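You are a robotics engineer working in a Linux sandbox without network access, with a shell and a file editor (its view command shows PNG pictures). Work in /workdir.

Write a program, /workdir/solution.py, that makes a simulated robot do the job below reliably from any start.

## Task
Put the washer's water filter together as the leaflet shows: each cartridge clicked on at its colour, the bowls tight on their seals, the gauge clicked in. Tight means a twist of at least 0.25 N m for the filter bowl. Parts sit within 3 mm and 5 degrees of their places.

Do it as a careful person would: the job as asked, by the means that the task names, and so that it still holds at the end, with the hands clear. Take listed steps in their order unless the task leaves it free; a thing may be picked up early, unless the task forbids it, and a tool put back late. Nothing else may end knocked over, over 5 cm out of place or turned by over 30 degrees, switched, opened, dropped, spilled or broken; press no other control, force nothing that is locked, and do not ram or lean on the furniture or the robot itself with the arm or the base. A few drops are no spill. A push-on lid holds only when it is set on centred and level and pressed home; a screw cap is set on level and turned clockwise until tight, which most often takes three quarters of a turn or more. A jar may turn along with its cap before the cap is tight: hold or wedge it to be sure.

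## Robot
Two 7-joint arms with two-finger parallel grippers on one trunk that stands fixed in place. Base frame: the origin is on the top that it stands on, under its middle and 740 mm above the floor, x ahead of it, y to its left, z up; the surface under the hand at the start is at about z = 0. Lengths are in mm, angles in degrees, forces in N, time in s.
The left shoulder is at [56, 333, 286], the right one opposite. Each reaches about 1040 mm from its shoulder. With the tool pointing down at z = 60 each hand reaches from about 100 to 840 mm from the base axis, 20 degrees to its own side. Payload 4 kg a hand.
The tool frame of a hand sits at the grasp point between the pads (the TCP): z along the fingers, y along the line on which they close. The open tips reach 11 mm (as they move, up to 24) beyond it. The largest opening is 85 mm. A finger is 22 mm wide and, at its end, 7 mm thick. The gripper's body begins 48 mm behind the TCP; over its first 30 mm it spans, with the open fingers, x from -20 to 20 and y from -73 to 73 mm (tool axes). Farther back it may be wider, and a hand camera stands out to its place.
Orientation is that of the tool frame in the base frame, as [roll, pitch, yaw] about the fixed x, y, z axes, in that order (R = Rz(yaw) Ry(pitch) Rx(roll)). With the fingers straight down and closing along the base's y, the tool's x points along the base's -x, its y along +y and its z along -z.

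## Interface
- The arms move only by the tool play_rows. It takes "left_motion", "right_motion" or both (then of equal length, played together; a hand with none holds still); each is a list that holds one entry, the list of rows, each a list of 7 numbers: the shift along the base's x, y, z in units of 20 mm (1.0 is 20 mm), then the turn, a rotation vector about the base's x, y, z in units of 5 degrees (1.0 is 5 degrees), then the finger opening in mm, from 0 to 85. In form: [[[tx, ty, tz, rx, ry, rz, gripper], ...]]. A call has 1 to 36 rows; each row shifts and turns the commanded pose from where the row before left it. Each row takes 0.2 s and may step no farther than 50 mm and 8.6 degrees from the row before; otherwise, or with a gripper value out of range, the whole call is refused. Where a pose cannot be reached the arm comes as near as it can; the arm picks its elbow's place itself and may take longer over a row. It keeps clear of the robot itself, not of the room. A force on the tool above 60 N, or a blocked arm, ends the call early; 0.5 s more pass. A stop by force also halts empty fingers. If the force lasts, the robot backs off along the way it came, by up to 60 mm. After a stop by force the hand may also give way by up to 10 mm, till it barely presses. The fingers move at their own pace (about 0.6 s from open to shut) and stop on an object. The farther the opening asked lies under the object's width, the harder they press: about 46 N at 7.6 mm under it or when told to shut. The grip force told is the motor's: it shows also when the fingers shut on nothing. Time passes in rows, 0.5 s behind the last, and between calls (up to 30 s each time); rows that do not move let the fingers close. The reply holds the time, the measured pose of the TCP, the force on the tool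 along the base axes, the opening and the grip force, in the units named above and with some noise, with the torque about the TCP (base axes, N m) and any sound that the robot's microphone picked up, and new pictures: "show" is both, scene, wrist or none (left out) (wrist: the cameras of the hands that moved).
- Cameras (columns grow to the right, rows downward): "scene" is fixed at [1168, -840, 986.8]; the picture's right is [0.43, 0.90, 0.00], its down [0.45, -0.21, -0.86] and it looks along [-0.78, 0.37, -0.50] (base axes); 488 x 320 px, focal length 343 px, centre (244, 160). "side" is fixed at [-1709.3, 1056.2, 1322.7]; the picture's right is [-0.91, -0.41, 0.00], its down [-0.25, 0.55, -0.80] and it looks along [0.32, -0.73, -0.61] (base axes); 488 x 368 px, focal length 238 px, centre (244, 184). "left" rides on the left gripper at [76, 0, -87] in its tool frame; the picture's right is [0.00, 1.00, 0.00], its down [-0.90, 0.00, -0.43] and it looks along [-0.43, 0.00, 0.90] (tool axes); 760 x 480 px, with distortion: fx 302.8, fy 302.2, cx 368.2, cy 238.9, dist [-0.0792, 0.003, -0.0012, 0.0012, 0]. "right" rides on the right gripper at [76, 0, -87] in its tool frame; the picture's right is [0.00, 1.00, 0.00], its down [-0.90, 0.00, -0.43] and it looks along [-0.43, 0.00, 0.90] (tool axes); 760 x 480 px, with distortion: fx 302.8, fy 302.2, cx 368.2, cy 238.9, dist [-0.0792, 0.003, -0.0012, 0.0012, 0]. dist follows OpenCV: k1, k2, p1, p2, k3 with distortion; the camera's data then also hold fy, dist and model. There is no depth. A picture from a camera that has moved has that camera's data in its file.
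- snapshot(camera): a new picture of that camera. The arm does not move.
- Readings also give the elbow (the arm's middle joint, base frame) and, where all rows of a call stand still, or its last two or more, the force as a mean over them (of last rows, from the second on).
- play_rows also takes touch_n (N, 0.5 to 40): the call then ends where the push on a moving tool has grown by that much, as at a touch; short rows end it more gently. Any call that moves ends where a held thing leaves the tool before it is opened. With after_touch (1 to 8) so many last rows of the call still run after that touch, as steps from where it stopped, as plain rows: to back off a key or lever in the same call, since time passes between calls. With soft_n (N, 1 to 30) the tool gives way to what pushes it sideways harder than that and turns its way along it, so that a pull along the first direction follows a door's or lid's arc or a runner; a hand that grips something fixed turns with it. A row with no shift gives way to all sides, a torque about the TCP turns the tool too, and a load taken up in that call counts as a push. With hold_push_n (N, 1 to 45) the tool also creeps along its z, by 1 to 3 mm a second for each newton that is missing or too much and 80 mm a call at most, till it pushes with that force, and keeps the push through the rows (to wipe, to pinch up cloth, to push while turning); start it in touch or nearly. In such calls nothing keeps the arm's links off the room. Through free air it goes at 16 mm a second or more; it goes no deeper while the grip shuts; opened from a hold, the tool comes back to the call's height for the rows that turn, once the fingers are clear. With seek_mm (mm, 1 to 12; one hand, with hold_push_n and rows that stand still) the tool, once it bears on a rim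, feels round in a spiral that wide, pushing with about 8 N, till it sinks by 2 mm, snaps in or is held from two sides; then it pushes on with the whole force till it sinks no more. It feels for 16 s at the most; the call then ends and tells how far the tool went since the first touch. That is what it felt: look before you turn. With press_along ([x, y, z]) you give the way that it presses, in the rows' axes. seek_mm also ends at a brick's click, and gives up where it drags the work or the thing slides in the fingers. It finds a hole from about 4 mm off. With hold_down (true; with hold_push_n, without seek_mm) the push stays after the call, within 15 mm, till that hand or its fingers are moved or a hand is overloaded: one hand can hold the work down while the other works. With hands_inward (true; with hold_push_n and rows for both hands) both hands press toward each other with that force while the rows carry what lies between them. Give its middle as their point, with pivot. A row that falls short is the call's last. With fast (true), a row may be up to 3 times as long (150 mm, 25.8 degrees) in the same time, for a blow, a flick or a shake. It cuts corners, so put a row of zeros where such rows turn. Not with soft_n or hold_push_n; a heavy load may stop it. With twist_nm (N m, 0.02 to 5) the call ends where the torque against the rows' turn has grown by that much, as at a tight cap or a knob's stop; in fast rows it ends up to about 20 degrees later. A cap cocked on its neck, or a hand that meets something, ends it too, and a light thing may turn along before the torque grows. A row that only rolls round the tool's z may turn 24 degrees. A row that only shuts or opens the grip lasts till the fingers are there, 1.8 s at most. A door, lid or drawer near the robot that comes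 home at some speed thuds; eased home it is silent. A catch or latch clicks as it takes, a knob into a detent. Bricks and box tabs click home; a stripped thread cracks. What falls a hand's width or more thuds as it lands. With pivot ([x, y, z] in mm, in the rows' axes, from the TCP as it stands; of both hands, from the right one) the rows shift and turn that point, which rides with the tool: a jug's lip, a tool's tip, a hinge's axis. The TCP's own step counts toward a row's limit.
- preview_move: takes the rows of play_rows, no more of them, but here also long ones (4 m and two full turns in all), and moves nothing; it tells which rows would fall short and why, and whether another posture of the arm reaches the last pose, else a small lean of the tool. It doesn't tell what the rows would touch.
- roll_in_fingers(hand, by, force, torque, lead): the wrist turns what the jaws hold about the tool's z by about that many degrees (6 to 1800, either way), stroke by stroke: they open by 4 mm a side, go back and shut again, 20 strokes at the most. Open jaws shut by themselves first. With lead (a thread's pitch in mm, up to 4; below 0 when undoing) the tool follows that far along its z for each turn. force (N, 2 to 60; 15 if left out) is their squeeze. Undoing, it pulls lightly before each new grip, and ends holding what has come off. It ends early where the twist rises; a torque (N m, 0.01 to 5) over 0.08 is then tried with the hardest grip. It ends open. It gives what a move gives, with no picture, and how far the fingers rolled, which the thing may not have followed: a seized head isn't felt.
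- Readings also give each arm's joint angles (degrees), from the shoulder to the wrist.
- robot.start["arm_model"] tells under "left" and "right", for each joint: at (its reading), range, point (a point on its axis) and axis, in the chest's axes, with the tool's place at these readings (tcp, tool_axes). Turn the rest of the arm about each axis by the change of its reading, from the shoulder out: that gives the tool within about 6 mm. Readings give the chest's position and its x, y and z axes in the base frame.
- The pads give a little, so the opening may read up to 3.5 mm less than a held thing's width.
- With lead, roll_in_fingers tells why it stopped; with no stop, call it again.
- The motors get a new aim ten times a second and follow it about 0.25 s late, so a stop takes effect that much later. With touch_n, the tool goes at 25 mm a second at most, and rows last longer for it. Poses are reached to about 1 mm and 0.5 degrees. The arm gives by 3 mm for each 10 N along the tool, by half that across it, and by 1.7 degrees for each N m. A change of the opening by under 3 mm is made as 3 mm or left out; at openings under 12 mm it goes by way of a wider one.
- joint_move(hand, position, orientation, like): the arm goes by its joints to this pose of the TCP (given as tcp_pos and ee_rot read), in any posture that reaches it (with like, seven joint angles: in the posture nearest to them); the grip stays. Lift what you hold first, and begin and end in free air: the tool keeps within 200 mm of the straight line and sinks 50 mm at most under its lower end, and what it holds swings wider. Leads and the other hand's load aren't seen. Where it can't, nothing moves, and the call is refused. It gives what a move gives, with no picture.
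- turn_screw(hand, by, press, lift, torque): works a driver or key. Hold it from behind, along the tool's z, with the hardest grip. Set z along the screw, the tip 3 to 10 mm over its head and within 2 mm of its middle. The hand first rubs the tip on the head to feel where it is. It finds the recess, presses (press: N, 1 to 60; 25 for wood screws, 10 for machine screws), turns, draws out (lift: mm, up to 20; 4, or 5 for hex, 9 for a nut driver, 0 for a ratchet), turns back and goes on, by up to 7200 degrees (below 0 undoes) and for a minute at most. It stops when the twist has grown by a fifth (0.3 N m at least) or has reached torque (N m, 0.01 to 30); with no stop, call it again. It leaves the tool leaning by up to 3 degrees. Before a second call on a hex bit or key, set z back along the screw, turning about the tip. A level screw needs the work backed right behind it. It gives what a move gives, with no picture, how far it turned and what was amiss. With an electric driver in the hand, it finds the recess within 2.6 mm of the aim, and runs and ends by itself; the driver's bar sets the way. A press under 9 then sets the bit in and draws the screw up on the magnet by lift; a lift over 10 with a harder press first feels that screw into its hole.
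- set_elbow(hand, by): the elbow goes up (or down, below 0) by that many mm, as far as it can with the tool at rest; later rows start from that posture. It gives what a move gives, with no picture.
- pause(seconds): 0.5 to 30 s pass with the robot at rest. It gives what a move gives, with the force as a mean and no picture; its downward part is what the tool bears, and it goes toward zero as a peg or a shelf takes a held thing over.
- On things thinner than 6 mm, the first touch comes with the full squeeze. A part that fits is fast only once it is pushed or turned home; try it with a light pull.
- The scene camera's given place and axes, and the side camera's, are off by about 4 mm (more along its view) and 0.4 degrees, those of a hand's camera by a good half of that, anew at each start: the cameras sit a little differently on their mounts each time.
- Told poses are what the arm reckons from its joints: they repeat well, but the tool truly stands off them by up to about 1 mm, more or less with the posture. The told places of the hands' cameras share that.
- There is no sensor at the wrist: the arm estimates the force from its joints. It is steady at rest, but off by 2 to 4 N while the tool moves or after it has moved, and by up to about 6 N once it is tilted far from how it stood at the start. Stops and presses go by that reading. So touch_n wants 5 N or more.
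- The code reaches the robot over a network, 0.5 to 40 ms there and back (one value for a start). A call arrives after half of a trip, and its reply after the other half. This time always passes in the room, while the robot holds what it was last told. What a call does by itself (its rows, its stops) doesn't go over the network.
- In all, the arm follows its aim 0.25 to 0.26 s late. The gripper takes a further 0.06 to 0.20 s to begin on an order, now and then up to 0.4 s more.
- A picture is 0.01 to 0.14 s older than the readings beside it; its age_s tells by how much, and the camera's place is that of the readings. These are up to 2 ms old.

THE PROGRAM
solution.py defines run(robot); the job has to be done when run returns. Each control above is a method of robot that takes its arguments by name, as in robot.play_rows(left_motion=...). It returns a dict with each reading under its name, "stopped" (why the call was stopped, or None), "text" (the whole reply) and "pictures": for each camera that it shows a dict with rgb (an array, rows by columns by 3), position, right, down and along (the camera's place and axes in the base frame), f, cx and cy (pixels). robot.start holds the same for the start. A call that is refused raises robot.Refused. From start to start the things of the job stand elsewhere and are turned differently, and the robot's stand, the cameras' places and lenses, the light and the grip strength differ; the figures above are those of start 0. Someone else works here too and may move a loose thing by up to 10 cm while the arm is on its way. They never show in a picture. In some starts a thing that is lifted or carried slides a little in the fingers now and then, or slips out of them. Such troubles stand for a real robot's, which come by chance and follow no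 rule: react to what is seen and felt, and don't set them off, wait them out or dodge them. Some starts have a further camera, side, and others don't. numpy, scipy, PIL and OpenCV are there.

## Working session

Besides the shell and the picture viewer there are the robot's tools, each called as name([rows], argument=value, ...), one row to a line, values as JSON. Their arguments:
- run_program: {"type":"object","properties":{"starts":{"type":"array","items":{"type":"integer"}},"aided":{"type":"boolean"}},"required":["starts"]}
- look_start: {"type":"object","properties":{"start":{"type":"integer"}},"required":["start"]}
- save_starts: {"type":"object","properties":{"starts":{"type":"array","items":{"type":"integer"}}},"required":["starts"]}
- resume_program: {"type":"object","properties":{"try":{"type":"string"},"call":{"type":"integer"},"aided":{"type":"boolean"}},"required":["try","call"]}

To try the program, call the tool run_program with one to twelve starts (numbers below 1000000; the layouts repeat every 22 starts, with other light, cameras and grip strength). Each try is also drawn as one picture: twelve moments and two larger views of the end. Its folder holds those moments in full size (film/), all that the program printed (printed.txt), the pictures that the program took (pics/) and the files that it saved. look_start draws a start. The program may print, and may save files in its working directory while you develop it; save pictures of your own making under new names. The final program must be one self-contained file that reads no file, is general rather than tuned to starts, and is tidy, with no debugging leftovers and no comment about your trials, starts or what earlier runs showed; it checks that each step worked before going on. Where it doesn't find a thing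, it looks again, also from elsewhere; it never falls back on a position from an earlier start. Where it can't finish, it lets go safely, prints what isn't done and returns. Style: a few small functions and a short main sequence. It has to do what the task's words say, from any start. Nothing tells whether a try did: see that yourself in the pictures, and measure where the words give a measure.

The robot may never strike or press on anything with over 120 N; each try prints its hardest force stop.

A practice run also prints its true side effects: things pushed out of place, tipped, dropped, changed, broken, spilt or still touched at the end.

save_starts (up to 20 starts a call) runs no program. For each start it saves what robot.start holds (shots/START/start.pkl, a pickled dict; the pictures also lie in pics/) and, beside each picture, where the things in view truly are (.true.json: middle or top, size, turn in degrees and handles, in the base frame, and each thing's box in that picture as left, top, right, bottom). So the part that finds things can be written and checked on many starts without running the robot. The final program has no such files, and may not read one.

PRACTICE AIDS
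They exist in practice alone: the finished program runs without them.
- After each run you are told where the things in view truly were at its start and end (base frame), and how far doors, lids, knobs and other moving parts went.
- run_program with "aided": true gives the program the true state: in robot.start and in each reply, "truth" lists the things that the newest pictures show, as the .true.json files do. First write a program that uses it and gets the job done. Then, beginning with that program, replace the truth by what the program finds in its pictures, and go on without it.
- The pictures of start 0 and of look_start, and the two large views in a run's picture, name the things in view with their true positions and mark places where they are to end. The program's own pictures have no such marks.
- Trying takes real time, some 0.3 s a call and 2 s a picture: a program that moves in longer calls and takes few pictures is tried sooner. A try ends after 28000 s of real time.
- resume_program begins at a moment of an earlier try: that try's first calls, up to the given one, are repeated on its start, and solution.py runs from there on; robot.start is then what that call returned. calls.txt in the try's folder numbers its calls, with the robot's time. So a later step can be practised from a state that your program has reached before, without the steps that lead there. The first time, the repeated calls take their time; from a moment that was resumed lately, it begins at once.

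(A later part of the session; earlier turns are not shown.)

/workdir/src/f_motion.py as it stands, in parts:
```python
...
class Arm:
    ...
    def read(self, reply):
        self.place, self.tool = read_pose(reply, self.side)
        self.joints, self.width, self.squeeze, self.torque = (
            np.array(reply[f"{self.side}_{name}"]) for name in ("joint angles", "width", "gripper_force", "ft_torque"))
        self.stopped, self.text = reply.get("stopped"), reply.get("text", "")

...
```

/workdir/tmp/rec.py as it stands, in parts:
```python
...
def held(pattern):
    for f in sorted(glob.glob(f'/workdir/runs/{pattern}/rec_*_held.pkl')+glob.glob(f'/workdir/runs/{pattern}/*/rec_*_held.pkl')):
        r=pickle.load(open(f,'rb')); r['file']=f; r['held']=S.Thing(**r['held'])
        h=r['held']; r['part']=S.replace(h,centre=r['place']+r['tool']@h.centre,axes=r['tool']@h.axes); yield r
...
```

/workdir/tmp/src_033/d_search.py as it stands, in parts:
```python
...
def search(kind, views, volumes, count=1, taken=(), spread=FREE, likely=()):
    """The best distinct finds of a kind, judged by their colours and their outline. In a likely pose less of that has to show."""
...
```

View /workdir/tmp/o.png

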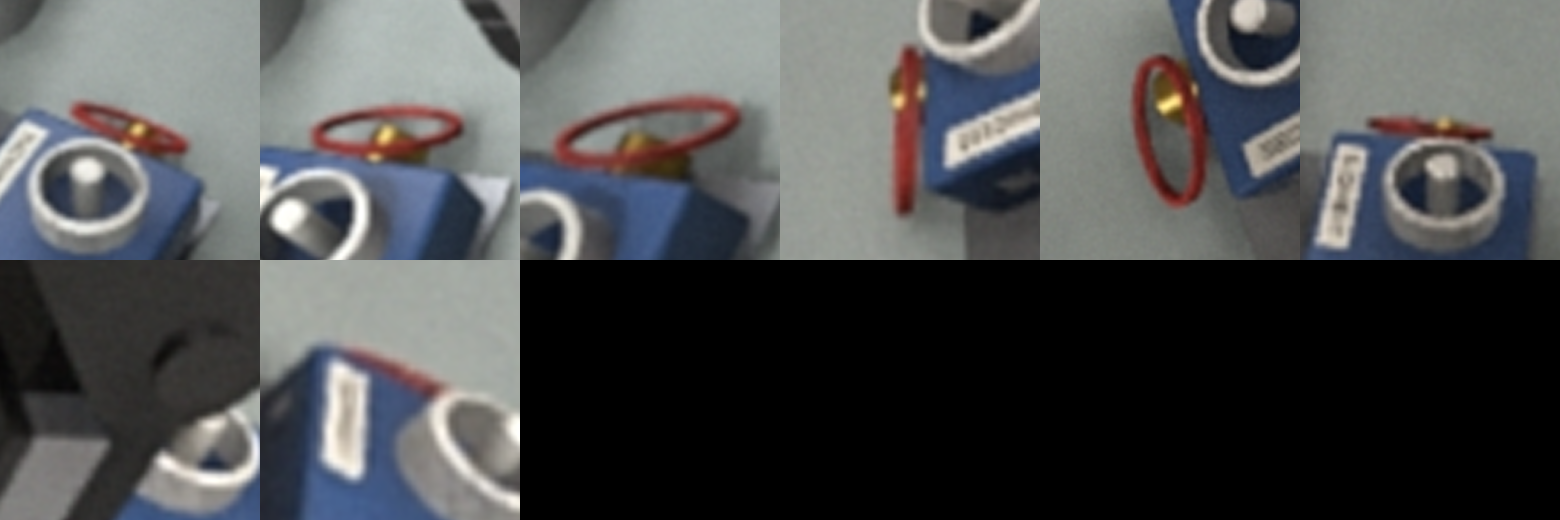

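```bash
cd /workdir && sed -n '/DROP bowl wide/,$p' runs/034_start72/printed.txt | grep -E "^==|Setback|twist|> bowl|held bowl" | cut -c1-170 | head -40; echo; grep -n -B12 -A12 "RING 0 22" runs/034_start70/printed.txt | head -40 | cut -c1-170
```

```text
Setback: the bowl slipped out of the fingers
== clear_hands t3809
== survey 36s [-680.  512.] [-0.  1. -0.] 
   > bowl m0.79 at[ 434.9 -316.3   25.7] tilt90.0 err[-1.1 -0.3 -1.3] truetilt89 
== choose 3s [50.0]
== pick_up t3906 bowl right cost10 open68 tilt10 place[ 429.9 -324.1   32.6]
   > held bowl m0.79 at[ 436.2 -317.   136.2] tilt89.9 err[-0.8 -1.  -0.8] truetilt89 in tool [ 7.8 -0.   8.2] [-0.98, 0.0, -0.17]
== set_on t3948 bowl
   > held bowl m0.79 at[163.3 -78.7 203. ] tilt0.1 err[-1.7  0.3  2. ] truetilt0 in tool [ 7.8 -0.   8.2] [-0.98, 0.0, -0.17]
Setback: something is in the way of the bowl
== clear_hands t3961
== put_down t3962
== survey 34s [-680.  512.] [-0.  1. -0.] 
   > bowl m0.79 at[381.4  39.7  26.4] tilt90.0 err[-0.6 -0.3 -0.6] truetilt89 
== choose 3s [46.0]
== pick_up t4096 bowl right cost9 open68 tilt25 place[406.4  39.5  32.8]
   > held bowl m0.74 at[381.3  39.9 136.5] tilt90.0 err[ 0.3 -0.1 -0.5] truetilt89 in tool [20.   0.  16.5] [-0.91, -0.0, -0.42]
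== set_on t4142 bowl
   > held bowl m0.74 at[162.3 -78.7 203.2] tilt0.1 err[-0.7  0.3  1.2] truetilt1 in tool [20.   0.  16.5] [-0.91, -0.0, -0.42]
   > held bowl m0.74 at[162.  -79.3 116.8] tilt0.3 err[-1.  -0.3  0.8] truetilt1 in tool [20.   0.  16.5] [-0.91, -0.0, -0.42]
== screw_tight t4170 bowl
   > twist 0.11 [([193.0, -82.0, 30.0], 84.0), ([164.0, -79.0, 94.0], -135.0), ([155.0, -164.0, 85.0], 14.0)]
   > twist 0.04 [([193.0, -82.0, 30.0], 84.0), ([164.0, -79.0, 94.0], -135.0), ([155.0, -164.0, 85.0], 14.0)]
   > twist -0.03 [([193.0, -82.0, 30.0], 84.0), ([164.0, -79.0, 94.0], -135.0), ([155.0, -164.0, 85.0], 14.0)]
   > twist 0.76 [([193.0, -82.0, 30.0], 84.0), ([164.0, -79.0, 94.0], -135.0), ([155.0, -164.0, 85.0], 14.0)]
== feel_top t4267 bowl
== choose 0s []
Setback: the bowl was not found
== clear_hands t4287
== survey 35s [-680.  512.] [-0.  1. -0.] 
== choose 0s []
Setback: the bowl was not found
== clear_hands t4385
== survey 31s [-680.  512.] [-0.  1. -0.] 
== choose 0s []
Setback: the bowl was not found
== clear_hands t4525
== survey 34s [-680.  512.] [-0.  1. -0.] 
== choose 0s []
Setback: the bowl was not found

473-  #352 snap right
474-   > held ring m1.00 at[197.6  64.6  71.8] tilt2.5 err[0.6 1.6 1.8] truetilt178 in tool [ -0.5 -23.1  20.6] [-0.01, 0.01, -1.0]
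475-   > measure_head head m0.87 at[260.4  -0.3  30. ] tilt0.0 err[0.4 0.7 0. ] truetilt0 moved [-0.1  0.7  0. ]
476-  #353 rows[-0.1, -0.4, 0.0]r2o0 r t1037 p[199.0, 87.3, 93.3] F[0.9, 0.3, -1.3] Tz-0.2 w6.0/41.4  
477-  #354 rows[-0.2, 0.3, -1.4]r0o0 r t1038 p[198.8, 87.9, 90.7] F[0.7, 1.5, -1.0] Tz-0.01 w6.0/41.4  
478-  #355 rows[0.0, -0.3, 1.2]r0o0 r t1038 p[198.8, 87.7, 92.8] F[-0.2, 0.2, -1.5] Tz-0.11 w6.0/41.5  
479-  #356 rows[0.0, -0.1, -14.8]r0o0 touc7 r t1039 p[198.7, 86.9, 77.8] F[0.6, 2.8, -0.7] Tz-0.05 w6.0/41.3  
480-  #357 rows[0.0, 0.0, 0.0]r0o14 r t1040 p[198.8, 87.3, 77.8] F[-0.2, 2.4, 0.3] Tz-0.08 w13.9/0.0  
481-  #358 rows[0.1, 2.2, 119.9]r0o14 r t1042 p[198.7, 89.7, 198.2] F[-0.8, 0.4, -0.6] Tz-0.15 w13.9/0.1  
482-  #359 jm r t1043 p[198.0, 64.4, 199.7] F[0.1, -0.2, -2.7] Tz-0.12 w13.9/0.0 q[69, 21, -2, 101, 1, 57, 108] dq2 
483-  #360 snap right
484-   > measure_head head m1.00 at[260.   -0.8  30. ] tilt0.0 err[-0.   0.2  0. ] truetilt0 moved [-0.3 -0.5  0. ]
485:   > RING 0 22 [([198.0, 63.0, 55.0], 179)]
486-== feel_top t1043 ring
487-  #361 rows[0.0, 0.0, 0.0]r0o50 r t1044 p[197.8, 64.3, 199.7] F[-0.1, -0.1, -2.7] Tz-0.12 w50.0/0.0  
488-  #362 jm r t1046 p[198.0, 64.5, 170.1] F[0.4, 1.3, -2.6] Tz-0.15 w50.0/0.1 q[71, 24, 1, 104, 0, 53, 80] dq1 
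489-  #363 snap right
490-   > measure_head head m0.98 at[260.6  -0.6  30. ] tilt0.0 err[0.6 0.4 0. ] truetilt0 moved [ 0.6  0.2 -0. ]
491-  #364 rows[0.5, -0.1, -69.3]r0o50 touc12 r t1050 p[198.4, 64.1, 101.3] F[1.8, 0.5, -0.4] Tz-0.01 w50.0/0.1  
492-  #365 rows[0.1, 0.3, -46.5]r0o50 touc7 r t1053 p[199.1, 64.9, 60.9] F[2.1, 0.0, -1.3] Tz-0.07 w50.0/0.3   the force on the tool changed by as much as was asked; the 
493-  #366 rows[0.0, 0.0, 109.2]r0o50 r t1054 p[198.4, 64.2, 170.1] F[0.1, -0.1, -2.2] Tz-0.1 w50.0/0.2  
494-== choose 0s [19.0, 18.0]
495-== pick_up t1054 ring right cost5 open16 tilt0 place[267.  313.4  41.1]
496-  #367 rows[0.0, 0.0, 0.0]r0o16 r t1056 p[198.4, 64.3, 169.7] F[-0.1, 0.1, -2.2] Tz-0.08 w16.0/0.0  
497-  #368 jm r t1058 p[243.0, 211.0, 170.4] F[-0.4, 0.2, -3.5] Tz-0.09 w16.0/0.0 q[69, 42, -5, 71, 3, 67, 91] dq3 
--
796-   > carbon m0.99 at[396.7 318.   23.7] tilt90.0 err[-0.3  1.  -0.3] truetilt89 
797-   > resin m0.79 at[345.8  63.1  16.5] tilt90.0 err[-0.2  0.1  0.5] truetilt90 
798-   > bowl m0.91 at[ 204.1 -358.8   34. ] tilt90.0 err[ 0.1  0.2 -1. ] truetilt90 
799-   > bowl m0.84 at[ 375.9 -235.8   34.7] tilt90.0 err[-0.1  0.2 -0.3] truetilt90 
800-   > bowl m0.70 at[ 416.6 -342.2   25.8] tilt90.0 err[ 0.6 -0.2 -1.2] truetilt90 
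801-   > gauge m0.82 at[ 235.1 -227.4   24. ] tilt0.0 err[ 0.1  0.6 -1. ] truetilt0 
802-   > leaflet [array([569.8, -17.9, 119.9]), array([619.5, -18.5,  70. ])]
803-  #597 rows[0.0, 0.0, 0.0]r0o14 r t1723 p[394.3, -518.3, 249.8] F[1.2, -0.7, -1.2] Tz-0.07 w13.6/0.0  
804-  #598 jm r t1725 p[443.2, -230.6, 221.9] F[1.7, 1.0, -2.2] Tz-0.11 w13.6/0.0 q[-26, 30, -61, 100, 29, 68, 37] dq0 
805-  #599 jm r t1728 p[273.5, 25.9, 200.3] F[1.2, -2.0, -1.2] Tz-0.05 w13.6/0.0 q[17, 37, -66, 100, 37, 68, 41] dq2 
806-  #600 snap right
807-   > measure_head head m0.98 at[260.5  -0.3  30. ] tilt0.0 err[0.5 0.7 0. ] truetilt0 moved [-0.1 -0.2 -0. ]
808:   > RING 0 22 [([273.0, 26.0, 38.0], 0)]
809-== feel_top t1728 ring
```

```bash
cd /workdir && cat > tmp/ringpicks.py <<'EOF'
import re,sys
for f in sys.argv[1:]:
    L=open(f).read().split('\n')
    for i,l in enumerate(L):
        if l.startswith('== pick_up') and ' ring ' in l:
            blk=[]
            for x in L[i+1:]:
                if x.startswith(('== clear','== feel','== pick','== choose')) or 'RING' in x: break
                blk.append(x)
            fa=[x for x in blk if 'find_again' in x and 'ring' in x]; low=[x for x in blk if 'touc5' in x]; k=blk.index(low[-1]) if low else 0
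            grip=next((x for x in blk[k:] if 'r0o0' in x),''); held=[x for x in blk if '> held' in x]; end=[x for x in blk if x.startswith(('Setback','DROP'))]
            at=re.search(r'at\[(.*?)\] tilt(\S+) err(\[.*?\])?',fa[-1]) if fa else None
            if at and abs(float(at[1].split()[2])-19.3)<1.5 and float(at[2])<1 and not (end and 'DROP' not in end[0]): continue
            print(f[5:16].replace('start',''),l.split()[2],l.split()[4][0],*l.split()[5:8:2],re.sub(r'\s+',' ',f'[{at[1]}] t{at[2]} e{at[3]}') if at else '',
              'aim%.1f'%float(re.search(r'place\[.*?([\d.]+)\s*\]',l)[1]),'z'+re.search(r' p\[.*?, ([\d.]+)\]',low[-1])[1]+'*'*('force' in low[-1]) if low else '', re.search(r' w\S+',grip)[0] if grip else '',
              re.sub(r'\s+',' ',re.search(r'in tool (.*)',held[0])[1]) if held else '', 'n%d'%len(held), end[0][:32].replace('Setback: ','') if end else 'OK')
EOF
python3 tmp/ringpicks.py runs/029*/printed.txt runs/034*/printed.txt runs/02[478]*/printed.txt | cut -c1-200
```

```text
029_46 t338 r cost2 tilt0 [238.2 243.1 18.9] t0.0 e[-0.8 -0.9 -0.1] aim40.9 z41.3*  w6.1/39.0  n0 the ring slipped out of
029_46 t485 r cost6 tilt13 [267.7 252.6 15.7] t12.9 e[-1.3 0.6 -0.3] aim41.3 z42.3  w6.1/39.7 [ 0.3 -23. 20.8] [-0.01, 0.01, -1.0] n1 DROP ring low from [-5.5 12.  76
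029_46 t893 l cost3 tilt0 [394.3 -15.3 2.1] t0.0 e[ 0.3 -0.3 -0.9] aim24.1 z24.5  w6.1/39.2 [ 0.3 -22.9 21.8] [0.01, 0.0, -1.0] n3 OK
029_51 t586 r cost7 tilt0 [236.4 307.2 18.9] t0.0 e[ 1.4 -0.8 -0.1] aim41.0 z40.6  w6.1/42.0 [ 0.7 -23.3 22. ] [0.01, 0.01, -1.0] n1 the ring slipped out of
029_51 t762 l cost12 tilt0 [288.8 -85.3 8. ] t0.0 e[-1.2 -1.3 0. ] aim30.0 z29.4  w6.1/42.2  n0 the ring slipped out of
029_51 t943 l cost4 tilt0 [ 298.2 -122.3 1.7] t0.0 e[-0.8 -1.3 -0.3] aim23.7 z24.0  w5.6/42.9 [ -0.3 -23.1 21.1] [0.02, 0.01, -1.0] n3 OK
029_55 t118 l cost8 tilt0 [243.6 83.5 17.7] t0.0 e[-0.4 -0.5 -1.3] aim39.7 z41.1*  w5.6/40.6 [ 0.2 -22.9 21.9] [-0.0, 0.01, -1.0] n1 DROP ring wide from [-61.8 -83. 
029_55 t295 l cost53 tilt21 [ 177.1 -213.1 18.1] t20.7 e[ 1.1 -0.1 0.1] aim41.2 z40.8  w6.4/41.7 [ 0.8 -22.7 24.5] [-0.0, -0.21, -0.98] n3 OK
029_55 t546 r cost5 tilt0 [247.6 225.5 17.4] t0.0 e[ 0.6 -2.5 -1.6] aim39.4 z38.7  w5.9/41.2 [ 0.3 -21.6 24.2] [0.01, 0.01, -1.0] n1 DROP ring low from [65.2  6.8 77
034_70 t484 r cost4 tilt0 [301. 115.9 2.1] t0.0 e[ 57. 25.9 -170.9] aim24.1 z30.8*   n0 something is in the way
034_70 t640 r cost7 tilt0 [301.7 117.3 2.3] t0.0 e[ 57.7 27.3 -170.7] aim24.4 z32.1*   n0 something is in the way
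034_70 t800 r cost6 tilt0 [301.4 115.9 2.1] t0.0 e[ 57.4 25.9 -170.9] aim24.1 z24.4*  w5.6/40.2  n0 the ring slipped out of
034_70 t971 r cost6 tilt0 [303.6 117.5 2.4] t0.0 e[ 0.6 -0.5 0.4] aim24.4 z24.3  w6.0/41.9 [ 0.1 -23.2 20.4] [-0.03, -0.02, -1.0] n3 OK
034_70 t1054 r cost5 tilt0 [267.9 339.4 19.1] t0.0 e[0.9 1.4 0.1] aim41.1 z41.1*  w6.0/40.9  n0 the ring slipped out of
034_70 t1210 l cost7 tilt17 [284.9 298. 17.6] t16.7 e[-0.1 0. -0.4] aim36.1 z36.0*  w6.0/41.5 [ 0.2 -23.3 21.9] [0.02, 0.01, -1.0] n1 DROP ring lift from [-124.2  253
034_70 t1362 l cost8 tilt15 [288.3 300. 16.6] t15.0 e[-0.7 -0. -0.4] aim33.6 z35.7*  w0.0/31.1  n0 the fingers missed the 
034_70 t1514 r cost9 tilt14 [291.1 298.8 16.2] t14.1 e[ 1.1 -0.2 0.2] aim42.2 z42.6  w6.0/41.7 [-1.7 26.2 24.1] [0.02, -0.03, -1.0] n1 DROP ring hover from [  0.6   4.
034_70 t1738 r cost6 tilt0 [180.8 261.8 2.9] t0.0 e[ 0.8 -0.2 0.9] aim24.9 z32.0*   n0 something is in the way
034_70 t1919 r cost10 tilt0 [180.3 261.7 2.4] t0.0 e[ 0.3 -0.3 0.4] aim24.4 z24.6  w6.0/41.5 [ -0.5 -24.1 22. ] [-0.0, 0.01, -1.0] n1 DROP ring wide from [118.7 -31. 
034_70 t2110 r cost4 tilt0 [ 426. -142.6 1.5] t0.0 e[ 1. 0.4 -0.5] aim23.5 z24.3  w6.0/40.9 [ -0.2 -23.2 21.7] [0.01, -0.0, -1.0] n1 DROP ring mid from [176.2 -55.4 
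034_70 t2265 l cost4 tilt0 [406. -99.6 1.5] t0.0 e[ 1. 0.4 -0.5] aim23.5 z24.6  w6.0/41.0 [ 0.1 -23.5 22. ] [0.02, 0.01, -1.0] n3 OK
034_72 t116 l cost12 tilt0 [239.6 122.6 18.1] t0.0 e[-0.4 -0.4 -0.9] aim40.1 z41.2*  w5.6/46.7  n0 the ring slipped out of
034_72 t284 l cost13 tilt0 [240.1 119.1 18.7] t0.0 e[-0.9 0.1 -0.3] aim40.7 z41.3*  w5.9/46.9  n0 the ring slipped out of
034_72 t582 l cost11 tilt0 [263.8 -68.4 7.8] t0.0 e[-1.2 0.6 -0.2] aim29.8 z30.7  w5.6/47.0 [-0.1 25. 22.1] [-0.01, -0.05, -1.0] n1 DROP ring wide from [-35.  -20.9
034_72 t759 l cost36 tilt0 [ 199.9 -120.4 38.4] t0.0 e[-1.1 -0.4 0.4] aim60.4 z59.7  w5.9/47.9 [-0.5 25.2 21.6] [-0.02, -0.06, -1.0] n3 OK
034_72 t973 l cost8 tilt11 [274.7 186.5 14.5] t11.5 e[-0.3 0.5 -1.5] aim32.6 z34.9*  w0.0/38.5  n0 the fingers missed the 
034_72 t1129 r cost6 tilt12 [272.4 186.8 14.6] t11.5 e[-2.6 0.8 -1.4] aim38.6 z40.1  w5.9/47.1 [ -0.1 -23.4 21.7] [-0.0, 0.0, -1.0] n1 DROP ring mid from [113.4  -4.5 
034_72 t1303 r cost5 tilt0 [237.5 266.7 18.1] t0.0 e[-2.5 -0.3 -0.9] aim40.1 z41.0  w5.9/47.5  n0 the ring slipped out of
034_72 t1581 r cost21 tilt38 [178.2 70.3 17.7] t37.6 e[-0.8 -0.7 -1.3] aim27.4 z37.0*   n0 something is in the way
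034_72 t1709 r cost31 tilt38 [178.1 70.2 17.9] t37.5 e[-0.9 -0.8 -1.1] aim31.3 z31.5  w5.9/47.0 [ -0. -24.1 21.7] [0.03, 0.04, -1.0] n1 DROP ring wide from [100.   25.5
034_72 t1919 r cost6 tilt0 [ 42.2 127.6 1.8] t0.0 e[-0.8 -0.4 -0.2] aim23.8 z24.0  w5.6/47.1 [ 0.4 -23.4 21.6] [-0.02, -0.0, -1.0] n1 DROP ring hover from [ 81.8  -0.
034_76 t358 r cost6 tilt0 [253.7 267.7 18.3] t0.0 e[ 0.7 -0.3 -0.7] aim40.3 z41.3*  w6.0/44.4 [ 0.5 -23.7 22.2] [0.0, 0.0, -1.0] n1 the ring slipped out of
034_76 t512 r cost5 tilt9 [266.8 132.4 5.7] t8.9 e[ 0.8 -0.6 -0.3] aim27.3 z26.5  w6.0/43.6 [ -0.6 -23.2 19.2] [0.02, 0.02, -1.0] n1 DROP ring lift from [ 36.7 154.3
034_76 t703 r cost4 tilt0 [398. 58. 1.4] t0.0 e[ 1. 1. -0.6] aim23.4 z24.5*  w5.7/43.7  n0 the ring slipped out of
034_76 t867 l cost5 tilt0 [398.4 58.5 1.4] t0.0 e[ 0.4 -0.5 -0.6] aim23.4 z24.2*  w5.7/43.7  n0 the ring slipped out of
034_76 t991 r cost5 tilt0 [ 483.7 -207.5 1.9] t0.0 e[ 0.7 0.5 -0.1] aim23.9 z24.7*  w5.7/43.3  n0 the ring slipped out of
034_76 t1133 r cost6 tilt0 [ 483.9 -216.2 1.4] t0.0 e[ 0.9 0.8 -0.6] aim23.5 z24.4  w0.0/37.3  n0 the fingers missed the 
034_76 t1380 r cost12 tilt0 [ 559.4 -209.8 1.8] t0.0 e[-0.6 0.2 -0.2] aim23.8 z24.4  w6.0/44.6 [ 0.1 -23.7 21.3] [0.0, 0.01, -1.0] n1 DROP ring hover from [ 80.5   2.
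024_23 t116 l cost7 tilt0  aim40.6 z41.1  w5.5/38.4 [-0.4 24.1 22.7] [0.01, -0.01, -1.0] n3 OK
024_23 t187 l cost12 tilt0  aim40.6 z41.0*  w6.0/37.9 [-1.1 25.2 24.5] [0.04, 0.01, -1.0] n3 OK
024_23 t219 r cost4 tilt0  aim40.3 z40.9  w6.0/38.6 [ 0.2 -22.7 20.9] [0.02, -0.01, -1.0] n3 OK
024_28 t88 l cost12 tilt0  aim40.3 z41.0*  w5.6/42.3 [ 0.7 -23.4 22.2] [0.01, -0.0, -1.0] n1 the ring slipped out of
024_28 t249 l cost12 tilt8  aim39.6 z39.8  w5.6/42.4 [ 0.4 -23.8 24.1] [0.01, -0.1, -1.0] n3 OK
024_28 t322 r cost5 tilt0  aim40.1 z41.3  w6.1/41.8 [ -0.7 -24. 23.3] [-0.0, 0.01, -1.0] n3 OK
024_28 t381 l cost33 tilt9  aim25.3 z26.2  w6.1/42.1 [ 0.3 24.6 22.5] [-0.01, -0.03, -1.0] n3 OK
024_31 t118 r cost4 tilt0  aim40.2 z41.4  w6.0/35.6 [ 0.9 -23.1 22.2] [0.01, 0.0, -1.0] n3 OK
024_31 t213 l cost6 tilt0  aim40.3 z41.3*  w6.0/35.5 [ 1.1 -23.7 22.8] [0.01, -0.01, -1.0] n3 OK
024_31 t244 r cost5 tilt0  aim40.1 z41.1  w6.0/35.4 [ 0.4 -23. 21.9] [0.0, 0.01, -1.0] n3 OK
024_32 t102 r cost4 tilt0  aim41.2 z41.3  w5.6/35.4 [ 0. -23.1 21.5] [0.01, 0.01, -1.0] n3 OK
024_32 t179 r cost4 tilt0  aim41.4 z41.2  w5.9/35.0 [ 0.3 -23. 20.9] [-0.01, 0.01, -1.0] n3 OK
024_32 t218 r cost6 tilt0  aim41.6 z42.4  w5.6/34.8 [ -0.2 -22.7 22.6] [-0.0, -0.0, -1.0] n3 OK
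024_47 t105 r cost4 tilt0  aim41.1 z41.3  w6.0/46.7 [ 0.6 -22.7 21.2] [-0.0, 0.01, -1.0] n1 the ring slipped out of
024_47 t295 r cost5 tilt0  aim24.4 z24.7  w6.0/46.0 [ 0.3 -23. 21.8] [0.01, -0.01, -1.0] n3 OK
024_47 t373 r cost3 tilt0  aim41.5 z41.6  w6.0/45.9 [-2.2 25.6 23.9] [0.01, -0.03, -1.0] n3 OK
024_47 t403 r cost4 tilt0  aim41.7 z41.4  w6.0/46.0 [-2.3 25.6 24.5] [0.02, -0.02, -1.0] n3 OK
027_11 t116 l cost8 tilt0  aim41.0 z41.2  w5.5/46.8 [ 0. -23. 22.6] [0.01, 0.01, -1.0] n3 OK
027_11 t182 r cost4 tilt0  aim41.2 z41.6  w6.0/46.8 [ 0.5 -23.6 20.4] [0.01, 0.0, -1.0] n3 OK
027_11 t238 r cost6 tilt0  aim40.9    n0 the resin is not where 
027_11 t384 r cost6 tilt0  aim41.3 z41.4  w5.5/46.8 [ 0.7 -23. 20.8] [0.01, -0.01, -1.0] n3 OK
027_12 t116 r cost4 tilt0  aim40.7 z41.6*  w6.1/41.2 [ 0. -24. 22.3] [0.02, -0.01, -1.0] n2 the ring slipped out of
027_12 t373 r cost5 tilt0  aim40.5 z41.6*  w6.1/40.9 [ -0.1 -23.8 22.8] [0.0, 0.02, -1.0] n3 OK
027_12 t432 r cost4 tilt0  aim40.3 z41.7  w5.5/41.3 [ 0. -23.2 22. ] [0.01, 0.02, -1.0] n3 OK
027_13 t103 r cost4 tilt0  aim40.6 z41.3  w5.9/36.9 [ 0.1 23.9 20.2] [0.0, -0.02, -1.0] n3 OK
027_13 t179 r cost2 tilt0  aim40.7 z41.6  w5.9/36.4 [ 1. -23.2 20.8] [0.0, 0.01, -1.0] n3 OK
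027_13 t213 r cost4 tilt0  aim40.6 z41.7  w5.9/36.4 [ 1.1 -22.9 20.8] [0.01, 0.01, -1.0] n3 OK
027_14 t99 r cost5 tilt0  aim40.7 z41.4  w6.0/46.2 [ -0.1 -22.8 21.8] [0.0, 0.01, -1.0] n3 OK
027_14 t178 r cost3 tilt0  aim40.7 z41.5  w5.5/46.1 [ -0.6 -22.9 22.1] [0.01, 0.0, -1.0] n1 the ring slipped out of
027_14 t305 r cost7 tilt7  aim25.0 z26.3*  w0.0/38.1  n0 the fingers missed the 
027_14 t497 r cost6 tilt0  aim23.1 z24.5  w6.0/46.7 [ 0.2 -23.7 21.6] [0.02, 0.02, -1.0] n3 OK
027_14 t577 l cost13 tilt15  aim38.7 z38.5  w5.5/46.3 [-0.7 25. 21.5] [0.01, 0.0, -1.0] n3 OK
027_15 t103 r cost4 tilt0  aim41.0 z41.5  w6.0/38.0 [ 0.2 -24.8 23.1] [0.02, 0.02, -1.0] n3 OK
027_15 t175 r cost3 tilt0  aim41.0 z41.3  w5.5/38.2 [ 0.4 -23.9 23. ] [0.01, 0.02, -1.0] n3 OK
027_15 t207 r cost5 tilt0  aim41.0 z41.1  w5.5/38.1 [ 1.1 -23.4 20.6] [0.01, -0.01, -1.0] n1 the ring slipped out of
027_15 t331 r cost6 tilt13  aim38.4 z38.7  w6.0/37.8 [ 0.7 -24.1 22.1] [0.0, 0.01, -1.0] n3 OK
028_13 t103 r cost4 tilt0  aim40.8 z41.4  w5.9/36.8 [ 0.8 23.6 20.2] [0.01, 0.0, -1.0] n3 OK
028_13 t179 r cost2 tilt0  aim40.8 z41.5  w5.9/36.5 [ 1.8 -23.4 20.6] [-0.0, 0.02, -1.0] n3 OK
028_13 t213 r cost4 tilt0  aim40.7 z41.4  w5.9/36.0 [ 1.2 -23.2 21.2] [-0.0, 0.0, -1.0] n3 OK
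028_44 t118 r cost4 tilt0  aim39.9 z41.0  w5.6/41.3 [ -0.5 -22.6 21.7] [0.01, -0.01, -1.0] n3 OK
028_44 t184 r cost3 tilt0  aim39.8 z41.0  w6.0/41.5 [ 0.1 -23.1 21.4] [-0.0, 0.01, -1.0] n3 OK
028_44 t240 r cost5 tilt0  aim39.7 z40.9  w6.0/41.3 [ -0. -23.4 21.7] [-0.0, 0.01, -1.0] n3 OK
028_48 t103 r cost4 tilt0  aim41.1 z40.9  w6.1/45.4 [-0.5 24.6 22.9] [0.02, -0.02, -1.0] n3 OK
028_48 t180 r cost2 tilt0  aim41.4 z42.0  w0.0/36.5  n0 the fingers missed the 
028_48 t317 r cost4 tilt0  aim41.2 z40.9  w6.1/45.5 [-1.4 24.9 22.7] [0.04, -0.01, -1.0] n3 OK
028_48 t405 r cost4 tilt0  aim41.8 z41.0  w6.1/45.5 [ 0.4 -23.5 21.1] [0.01, -0.0, -1.0] n3 OK
028_69 t119 r cost4 tilt0  aim40.7 z41.0*  w6.0/41.1 [ 1.1 -23.2 21.7] [0.0, -0.0, -1.0] n3 the ring slipped out of
028_69 t299 r cost4 tilt0  aim40.8 z41.3  w6.0/41.2 [-0.9 24.7 22.2] [0.04, -0.02, -1.0] n3 OK
```

```bash
cd /workdir && ls && wc -l src/*.py && cat dev.sh && cat src/a_head.py src/b_shapes.py src/c_views.py
```

```text
dev.sh
exp
pics
runs
shots
solution.py
src
start0
tmp
  124 src/a_head.py
  161 src/b_shapes.py
  124 src/c_views.py
  194 src/d_search.py
  146 src/e_arm.py
  181 src/f_motion.py
  134 src/g_plan.py
  191 src/h_scene.py
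  114 src/i_steps.py
  325 src/j_main.py
 1694 total
#!/bin/sh
cat src/*.py exp/dev.py $@ > solution.py && python3 -c "import solution"
"""Assemble the water filter: seals, cartridges, bowls and gauge, in the leaflet's order.

Lengths are in mm and angles in degrees, all in the robot's base frame unless said otherwise.
"""
from contextlib import suppress
from copy import copy
from dataclasses import dataclass, replace
from itertools import chain, product

import cv2
import numpy as np
from scipy import ndimage
from scipy.sparse.csgraph import dijkstra
from scipy.spatial.distance import cdist
from scipy.spatial.transform import Rotation

X, Y, UP = np.eye(3)


class Setback(Exception):
    """A step did not work; the scene has to be looked at again."""


# ---------------------------------------------------------------- geometry

def norm(v):
    return np.linalg.norm(v, axis=-1)


def unit(v):
    v = np.asarray(v, float)
    return v / np.maximum(norm(v), 1e-9)[..., None]


def dot(a, b):
    return np.einsum("...i,...i", a, b)


def apply(turns, v):
    return np.einsum("...ij,...j->...i", turns, v)


def flipped(turns):
    return np.swapaxes(turns, -1, -2)


def turn(axis, degrees):
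    """Rotation matrices about one axis, for any array of angles."""
    cross = np.cross(np.eye(3), axis)
    angle = np.radians(degrees)[..., None, None]
    return np.eye(3) + np.sin(angle) * cross + (1 - np.cos(angle)) * (cross @ cross)


def rotvec(turns):
    return Rotation.from_matrix(turns.reshape(-1, 3, 3)).as_rotvec(degrees=True).reshape(turns.shape[:-1])


def from_rotvec(v):
    return Rotation.from_rotvec(v, degrees=True).as_matrix()


def frame(z, y):
    """Frames with the given z axis and a y axis as near to the given one as can be."""
    z, y = np.broadcast_arrays(unit(z), y)
    x = unit(np.cross(y, z))
    return np.stack([x, np.cross(z, x), z], -1)


def frame_about(z):
    return frame(z, Y if abs(z[1]) < 0.8 else X)


def heading(degrees):
    return turn(UP, degrees) @ X


def angle_between(a, b):
    return np.degrees(np.arccos(np.clip(dot(unit(a), unit(b)), -1, 1)))


@dataclass
class Box:
    centre: np.ndarray
    axes: np.ndarray
    half: tuple

    def distance(self, points):
        out = np.abs((points - self.centre) @ self.axes) - self.half
        return norm(np.maximum(out, 0)) + np.minimum(out.max(-1), 0)


@dataclass
class Cylinder:
    centre: np.ndarray
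    axis: np.ndarray
    radius: float
    half: float

    def distance(self, points):
        offset = points - self.centre
        along = offset @ self.axis
        side = np.sqrt(np.maximum(dot(offset, offset) - along ** 2, 0)) - self.radius
        end = np.abs(along) - self.half
        return np.hypot(np.maximum(side, 0), np.maximum(end, 0)) + np.minimum(np.maximum(side, end), 0)


@dataclass
class Rod:
    start: np.ndarray
    end: np.ndarray
    radius: float

    def distance(self, points):
        span, offset = self.end - self.start, points - self.start
        share = np.clip(offset @ span / (span @ span), 0, 1)
        return norm(offset - share[..., None] * span) - self.radius


def clearance(points, radii, solids):
    """Least gap between a set of balls (last but one axis) and the solids or the table."""
    gap = points[..., 2]
    for solid in solids:
        gap = np.minimum(gap, solid.distance(points))
    return (gap - radii).min(-1)


# ---------------------------------------------------------------- the things, each in its own frame
# A part's z axis points up when it is fitted. The head's origin lies on the table under its middle neck.

CARTRIDGES = ("sediment", "carbon", "resin")
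SIZES = {"ring": (27.5, 2), "bowl": (27, 45), "gauge": (19, 16.5), **dict.fromkeys(CARTRIDGES, (16, 39))}
NECKS = np.array([[-85.0, 0, 0], [0, 0, 0], [85, 0, 0]])
PORT = np.array([-42.5, -75, 0])
LABEL = np.array([0, -40, 36.0])
BLOCK_TOP, NECK_TOP, SPIGOT_TOP, PORT_TOP, RAIL_TOP = 36, 52, 60, 24, 17
PAGE = turn(Y, -60)

# Weights on log RGB that make a material brighter than what is around it; ANY takes every contrast.
RED, YELLOW, BLUE, LIGHT, ANY = np.array([[1, -1.6, 0.6], [0.3, 0.7, -1], [-1, 0, 1], [0.6, 0.3, 0.1], [0, 0, 0]])


@dataclass(eq=False)
class Thing:
    kind: str
    centre: np.ndarray
    axes: np.ndarray
    match: float = 0
    directed: bool = False

    @property
    def axis(self):
        return self.axes[:, 2]

    @property
    def lies(self):
        return abs(self.axis[2]) < 0.9

    @property
    def foot(self):
        """The middle of the end that goes onto the head."""
        return self.centre - SIZES[self.kind][1] * self.axis

    @property
    def lowest(self):
        radius, half = SIZES[self.kind]
        rims = [(4.8, -half), (radius, 1), (radius, 16)] if self.kind == "gauge" else [(radius, -half), (radius, half)]
        return self.centre[2] + min(along * self.axis[2] - out * norm(self.axis[:2]) for out, along in rims)

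    def at(self, points):
        return self.centre + points @ self.axes.T

    def moved(self, shift, swing):
        return replace(self, centre=self.centre + shift, axes=from_rotvec(swing) @ self.axes)

    def reversed(self):
        return replace(self, axes=self.axes * [1, -1, -1])

    def box(self, centre, half):
        return Box(self.at(np.array(centre, float)), self.axes, half)

    def solid(self, give=0):
        return Cylinder(self.centre, self.axis, *np.subtract(SIZES[self.kind], give))

    def balls(self):
        radius, half = SIZES[self.kind]
        if self.kind == "ring":
            return np.c_[self.at(25 * spokes(12)), np.full(12, 6)]
        return np.c_[self.at(np.linspace(-1, 1, 4)[:, None] * (half - radius / 2) * UP), np.full(4, radius + 3)]


def spokes(count):
    return heading(np.arange(count) * 360 / count)


def lattice(xs, ys, zs):
    return np.array(list(product(xs, ys, zs)), float)


def edge(points, outward, along, tone, keep=slice(None)):
    """Rows of point, outward direction, tangent and tone that describe a visible edge."""
    return np.hstack(np.broadcast_arrays(points, outward, along, tone))[keep]


def circle(centre, radius, tone, count=24, keep=slice(None)):
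    out = spokes(count)
    return edge(centre + radius * out, out, np.cross(UP, out), tone, keep)


def rectangle(centre, half_x, half_y, tone, spacing=12):
    sides = []
    for out, along, reach, span in ((X, Y, half_x, half_y), (Y, X, half_y, half_x)):
        steps = np.linspace(-0.85, 0.85, max(int(2 * span / spacing), 2))[:, None] * span * along
        sides += [edge(centre + sign * reach * out + steps, sign * out, along, tone) for sign in (1, -1)]
    return np.vstack(sides)


def silhouette(eye, radius, low, high, tone, ends):
    """The outline of a cylinder about the z axis as seen from the eye; ends tells how far each rim is rounded."""
    edges, out, away = [np.empty((0, 12))], spokes(28), np.hypot(*eye[:2])
    if away > radius:
        heights = np.linspace(low + 2 + ends.get(-1, 0), high - 2 - ends.get(1, 0), int((high - low) / 6) + 2)[:, None] * UP
        for side in heading(np.degrees(np.arctan2(eye[1], eye[0]) + np.arccos(radius / away) * np.array([1, -1]))):
            edges.append(edge(radius * side + heights, side, UP, tone))
    for end, fillet in ends.items():
        core = (radius - fillet) * out + ((high if end > 0 else low) - end * fillet) * UP
        side = unit(np.cross(np.cross(UP, out), eye - core))
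        side *= np.sign(dot(side, out))[:, None]
        edges.append(edge(core + fillet * side, side, np.cross(UP, out), tone, end * side[:, 2] > 0))
    return np.vstack(edges)


def head_outline(eye):
    edges = [circle(PORT + PORT_TOP * UP, 5.8, -LIGHT, 12), rectangle(np.array([0, -29.5, 3]), 135, 70, ANY, 20)]
    edges[1] = edges[1][edges[1][:, 1] < -75]
    block = rectangle(np.array([0, -8.0, BLOCK_TOP]), 120, 41, BLUE, 16)
    edges.append(block[(dot(eye - block[:, :3], block[:, 3:6]) < 0) & (block[:, 1] < -20)])
    for neck in NECKS:
        far = spokes(20) @ unit((eye - neck) * [1, 1, 0]) < -0.1
        edges += [rectangle(neck + LABEL, 26, 6, -BLUE, 8), circle(neck + 51 * UP, 22.7, LIGHT, 20, far),
                  circle(neck + 51 * UP, 19, -LIGHT, 20)]
    return np.vstack(edges)


def outline(kind, eye):
    """The edges by which a thing is measured, as seen from the eye."""
    if kind == "head":
        return head_outline(eye)
    if kind == "leaflet":
        page = rectangle(np.array([152.0, 0, 0]), 146, 209, ANY, 12)
        return (page[page[:, 0] < 150].reshape(-1, 4, 3) @ PAGE.T * [[1], [1], [1], [0]]).reshape(-1, 12)
    if kind == "ring":
        out = spokes(32)
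        across = unit(np.cross(np.cross(UP, out), eye - 25.5 * out))
        return np.vstack([edge(25.5 * out + 2 * side, side, np.cross(UP, out), RED) for side in (across, -across)])
    if kind == "bowl":
        return np.vstack([silhouette(eye, 27.3, -45, -29.5, BLUE, {-1: 0, 1: 0}), silhouette(eye, 26.5, -29, 45, -LIGHT, {1: 5.5})])
    if kind == "gauge":
        dial = circle(16.5 * UP, 17.3, LIGHT, keep=slice(24 * (eye[2] > 0.2 * norm(eye))))
        stem = silhouette(eye, 4.8, -16.5, -3, YELLOW, {-1: 0})
        return np.vstack([silhouette(eye, 19.3, 1, 16, ANY, {-1: 0, 1: 1}), dial, stem[:len(stem) * (eye[2] < 0.4 * norm(eye))]])
    return silhouette(eye, 16.3, -38.7, 38.7, {"sediment": ANY, "carbon": -LIGHT, "resin": YELLOW}[kind], {-1: 1.5, 1: 1.5})


def head_solids(head):
    necks = [Cylinder(head.at(neck), UP, radius, top) for neck in NECKS for radius, top in ((22.7, NECK_TOP), (6, SPIGOT_TOP))]
    return necks + [head.box((0, -8, 0), (120, 41, BLOCK_TOP)), head.box((0, -29.5, 0), (135, 70, 4)),
                    head.box((0, 0, 0), (138, 11, 30)), head.box(PORT, (11, 11, PORT_TOP))]


def around_head(head):
    return head.box((0, -15, 0), (150, 85, 150))


def leaflet_solids(leaflet):
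    page = Box(leaflet.at(PAGE @ [150, 0, -20]), leaflet.axes @ PAGE, (155, 216, 20))
    return [page, leaflet.box((142, 0, 70), (57, 216, 70))]


def span(low, high):
    return Box(np.add(low, high) / 2, np.eye(3), np.subtract(high, low) / 2)


def ironing_solids(table_side):
    """The ironing board and its iron, which stand just beyond the table's left side."""
    return [span((-800, table_side + 8, -100), (370, 1100, 140)), span((40, table_side + 55, 0), (245, 1100, 295))]


# ---------------------------------------------------------------- measuring in pictures

class View:
    """A picture of a hand camera. mount is that camera's error (shift and turn), shared by its pictures."""

    def __init__(self, picture, mount, hand):
        self.lens, self.mount = picture, mount
        u, _, v = np.linalg.svd([picture["right"], picture["down"], picture["along"]])
        self.told_axes = (u @ v).T
        self.tones = np.log(cv2.GaussianBlur(np.float32(picture["rgb"]), (0, 0), 0.7) + 4)
        self.clear = np.zeros(self.tones.shape[:2], np.float32)
        self.clear[3:-3, 3:-3] = 1
        self.clear = self.without(hand).clear

    def without(self, balls):
        """The same view with all that these balls hide left out."""
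        view, shell = copy(self), unit(lattice(*[(-2, -1, 1, 2)] * 3))
        view.clear = self.clear.copy()
        for ball in balls:
            points = ball[:3] + ball[3] * shell
            if (unit(points - self.eye) @ self.axes[:, 2] > 0.25).all():
                cv2.fillConvexPoly(view.clear, cv2.convexHull(np.int32(self.project(points))), 0)
        return view

    @property
    def eye(self):
        return self.lens["position"] + self.told_axes @ self.mount[:3]

    @property
    def axes(self):
        return self.told_axes @ from_rotvec(self.mount[3:])

    def project(self, points):
        lens, local = self.lens, (points - self.eye.astype(points.dtype)) @ self.axes.astype(points.dtype)
        x, y = (np.clip(local[..., i] / np.maximum(local[..., 2], 1), -1.9, 1.9) for i in (0, 1))
        k1, k2, p1, p2, k3 = map(float, lens.get("dist", np.zeros(5)))
        r = x * x + y * y
        gain = 1 + r * (k1 + r * (k2 + r * k3))
        u = lens["f"] * (x * gain + 2 * p1 * x * y + p2 * (r + 2 * x * x)) + lens["cx"]
        v = lens.get("fy", lens["f"]) * (y * gain + p1 * (r + 2 * y * y) + 2 * p2 * x * y) + lens["cy"]
        return np.stack([np.where(local[..., 2] > 1, u, -99), v], -1)

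    def look_up(self, image, points):
        return sample(image, self.project(points))


def sample(image, pixels, method=cv2.INTER_LINEAR):
    grid = np.float32(pixels).reshape(len(pixels), -1, 2)
    return cv2.remap(image, grid, None, method).reshape(pixels.shape[:-1] + image.shape[2:])


def trace(thing, view, reach):
    """Follow a thing's outline in a picture, up to reach mm to either side.

    Gives the points in view, how each moves across its edge (pixels per mm), how far off its edge
    was found (pixels) and how distinct that is (0 to 1).
    """
    edges = outline(thing.kind, (view.eye - thing.centre) @ thing.axes)
    points, outward, along = thing.at(edges[:, :3]), edges[:, 3:6] @ thing.axes.T, edges[:, 6:9] @ thing.axes.T
    pixels = view.project(points)
    rates = (view.project(points[:, None] + 0.1 * np.eye(3)) - pixels[:, None]) / 0.1
    normal = unit(apply(flipped(rates), along)[:, ::-1] * [1, -1])
    normal *= np.sign(dot(apply(rates, normal), outward))[:, None]
    steps = np.linspace(-1, 1, 33)
    offsets = steps * np.maximum(reach * view.lens["f"] / norm(points - view.eye), 2.5)[:, None]
    inner, outer = (sample(view.tones, pixels[:, None] + (offsets + side)[..., None] * normal[:, None], cv2.INTER_CUBIC)
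                    for side in (-0.8, 0.8))
    tones = edges[:, None, 9:]
    contrast = np.where(tones.any(-1), dot(inner - outer, tones), 0.6 * norm(inner - outer))
    contrast *= sample(view.clear, pixels[:, None] + offsets[..., None] * normal[:, None])
    best = (np.sqrt(np.maximum(contrast, 0)) * np.exp(-steps ** 2 / 2)).argmax(1)
    rows, seen = np.arange(len(best)), sample(view.clear, pixels) > 0.99
    distinct = np.clip(contrast[rows, best] / 0.06 - 0.3, 0, 1)
    return points[seen], apply(rates, normal)[seen], offsets[rows, best][seen], distinct[seen]


def leverage(points, rates, pivot):
    return np.c_[rates, np.radians(np.cross(points - pivot, rates))]


def robust_step(rates, misses, weights, scale, spread, so_far):
    """Least squares that discounts outliers and keeps so_far plus the step within its spread."""
    stiffness, step = 1 / np.square(spread), np.zeros(len(so_far))
    for _ in range(6):
        trust = rates.T * weights / (1 + ((misses - rates @ step) / scale) ** 2)
        step = np.linalg.solve(trust @ rates + np.diag(stiffness), trust @ misses - stiffness * so_far)
    return step


FREE, CLOSE, FLAT = (10, 10, 10, 10, 10, 10), (2, 2, 4, 3, 3, 3), (10, 10, 1e-3, 1e-3, 1e-3, 10)


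def fit(thing, views, spread=FREE, basis=np.eye(3), reaches=(6, 5, 4, 3, 2, 2, 1.5)):
    """Move a thing till its outline lies on the edges in the pictures; its match tells how much of it does."""
    moved, basis = np.zeros(6), np.kron(np.eye(2), basis)
    for reach in reaches:
        points, rates, misses, distinct = map(np.concatenate, zip(*(trace(thing, view, reach) for view in views)))
        scale = np.maximum(0.3 * reach * norm(rates), 0.6)
        step = robust_step(leverage(points, rates, thing.centre) @ basis, misses, distinct, scale, spread, moved)
        thing, moved = thing.moved(*(basis @ step).reshape(2, 3)), moved + step
    hits = distinct * (np.abs(misses) < np.maximum(norm(rates), 1))
    return replace(thing, match=hits.sum() / max(len(hits), 24, 12 * len(views)))


def calibrate(head, views, mounts):
    """Find the head's pose together with the errors of the cameras' mounts, which are corrected in place."""
    spread = np.r_[FLAT, np.tile([2, 2, 4, 0.3, 0.3, 0.3], len(mounts))]
    for mount in mounts:
        mount[:] = 0
    for reach in (7, 6, 5, 4, 3, 2, 2, 1.5, 1.5):
        rows = []
        for view in views:
            points, rates, misses, distinct = trace(head, view, reach)
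            own = -leverage(points, rates, view.eye) @ np.kron(np.eye(2), view.axes)
            rows.append(np.c_[leverage(points, rates, head.centre),
                              np.hstack([own * (mount is view.mount) for mount in mounts]), misses, distinct])
        rows = np.vstack(rows)
        step = robust_step(rows[:, :-2], *rows[:, -2:].T, 0.35 * reach, spread, np.r_[np.zeros(6), np.ravel(mounts)])
        head = head.moved(step[:3], step[3:6])
        for mount, change in zip(mounts, step[6:].reshape(-1, 6)):
            mount += change
    return fit(head, views, FLAT, reaches=(1.5,))
```

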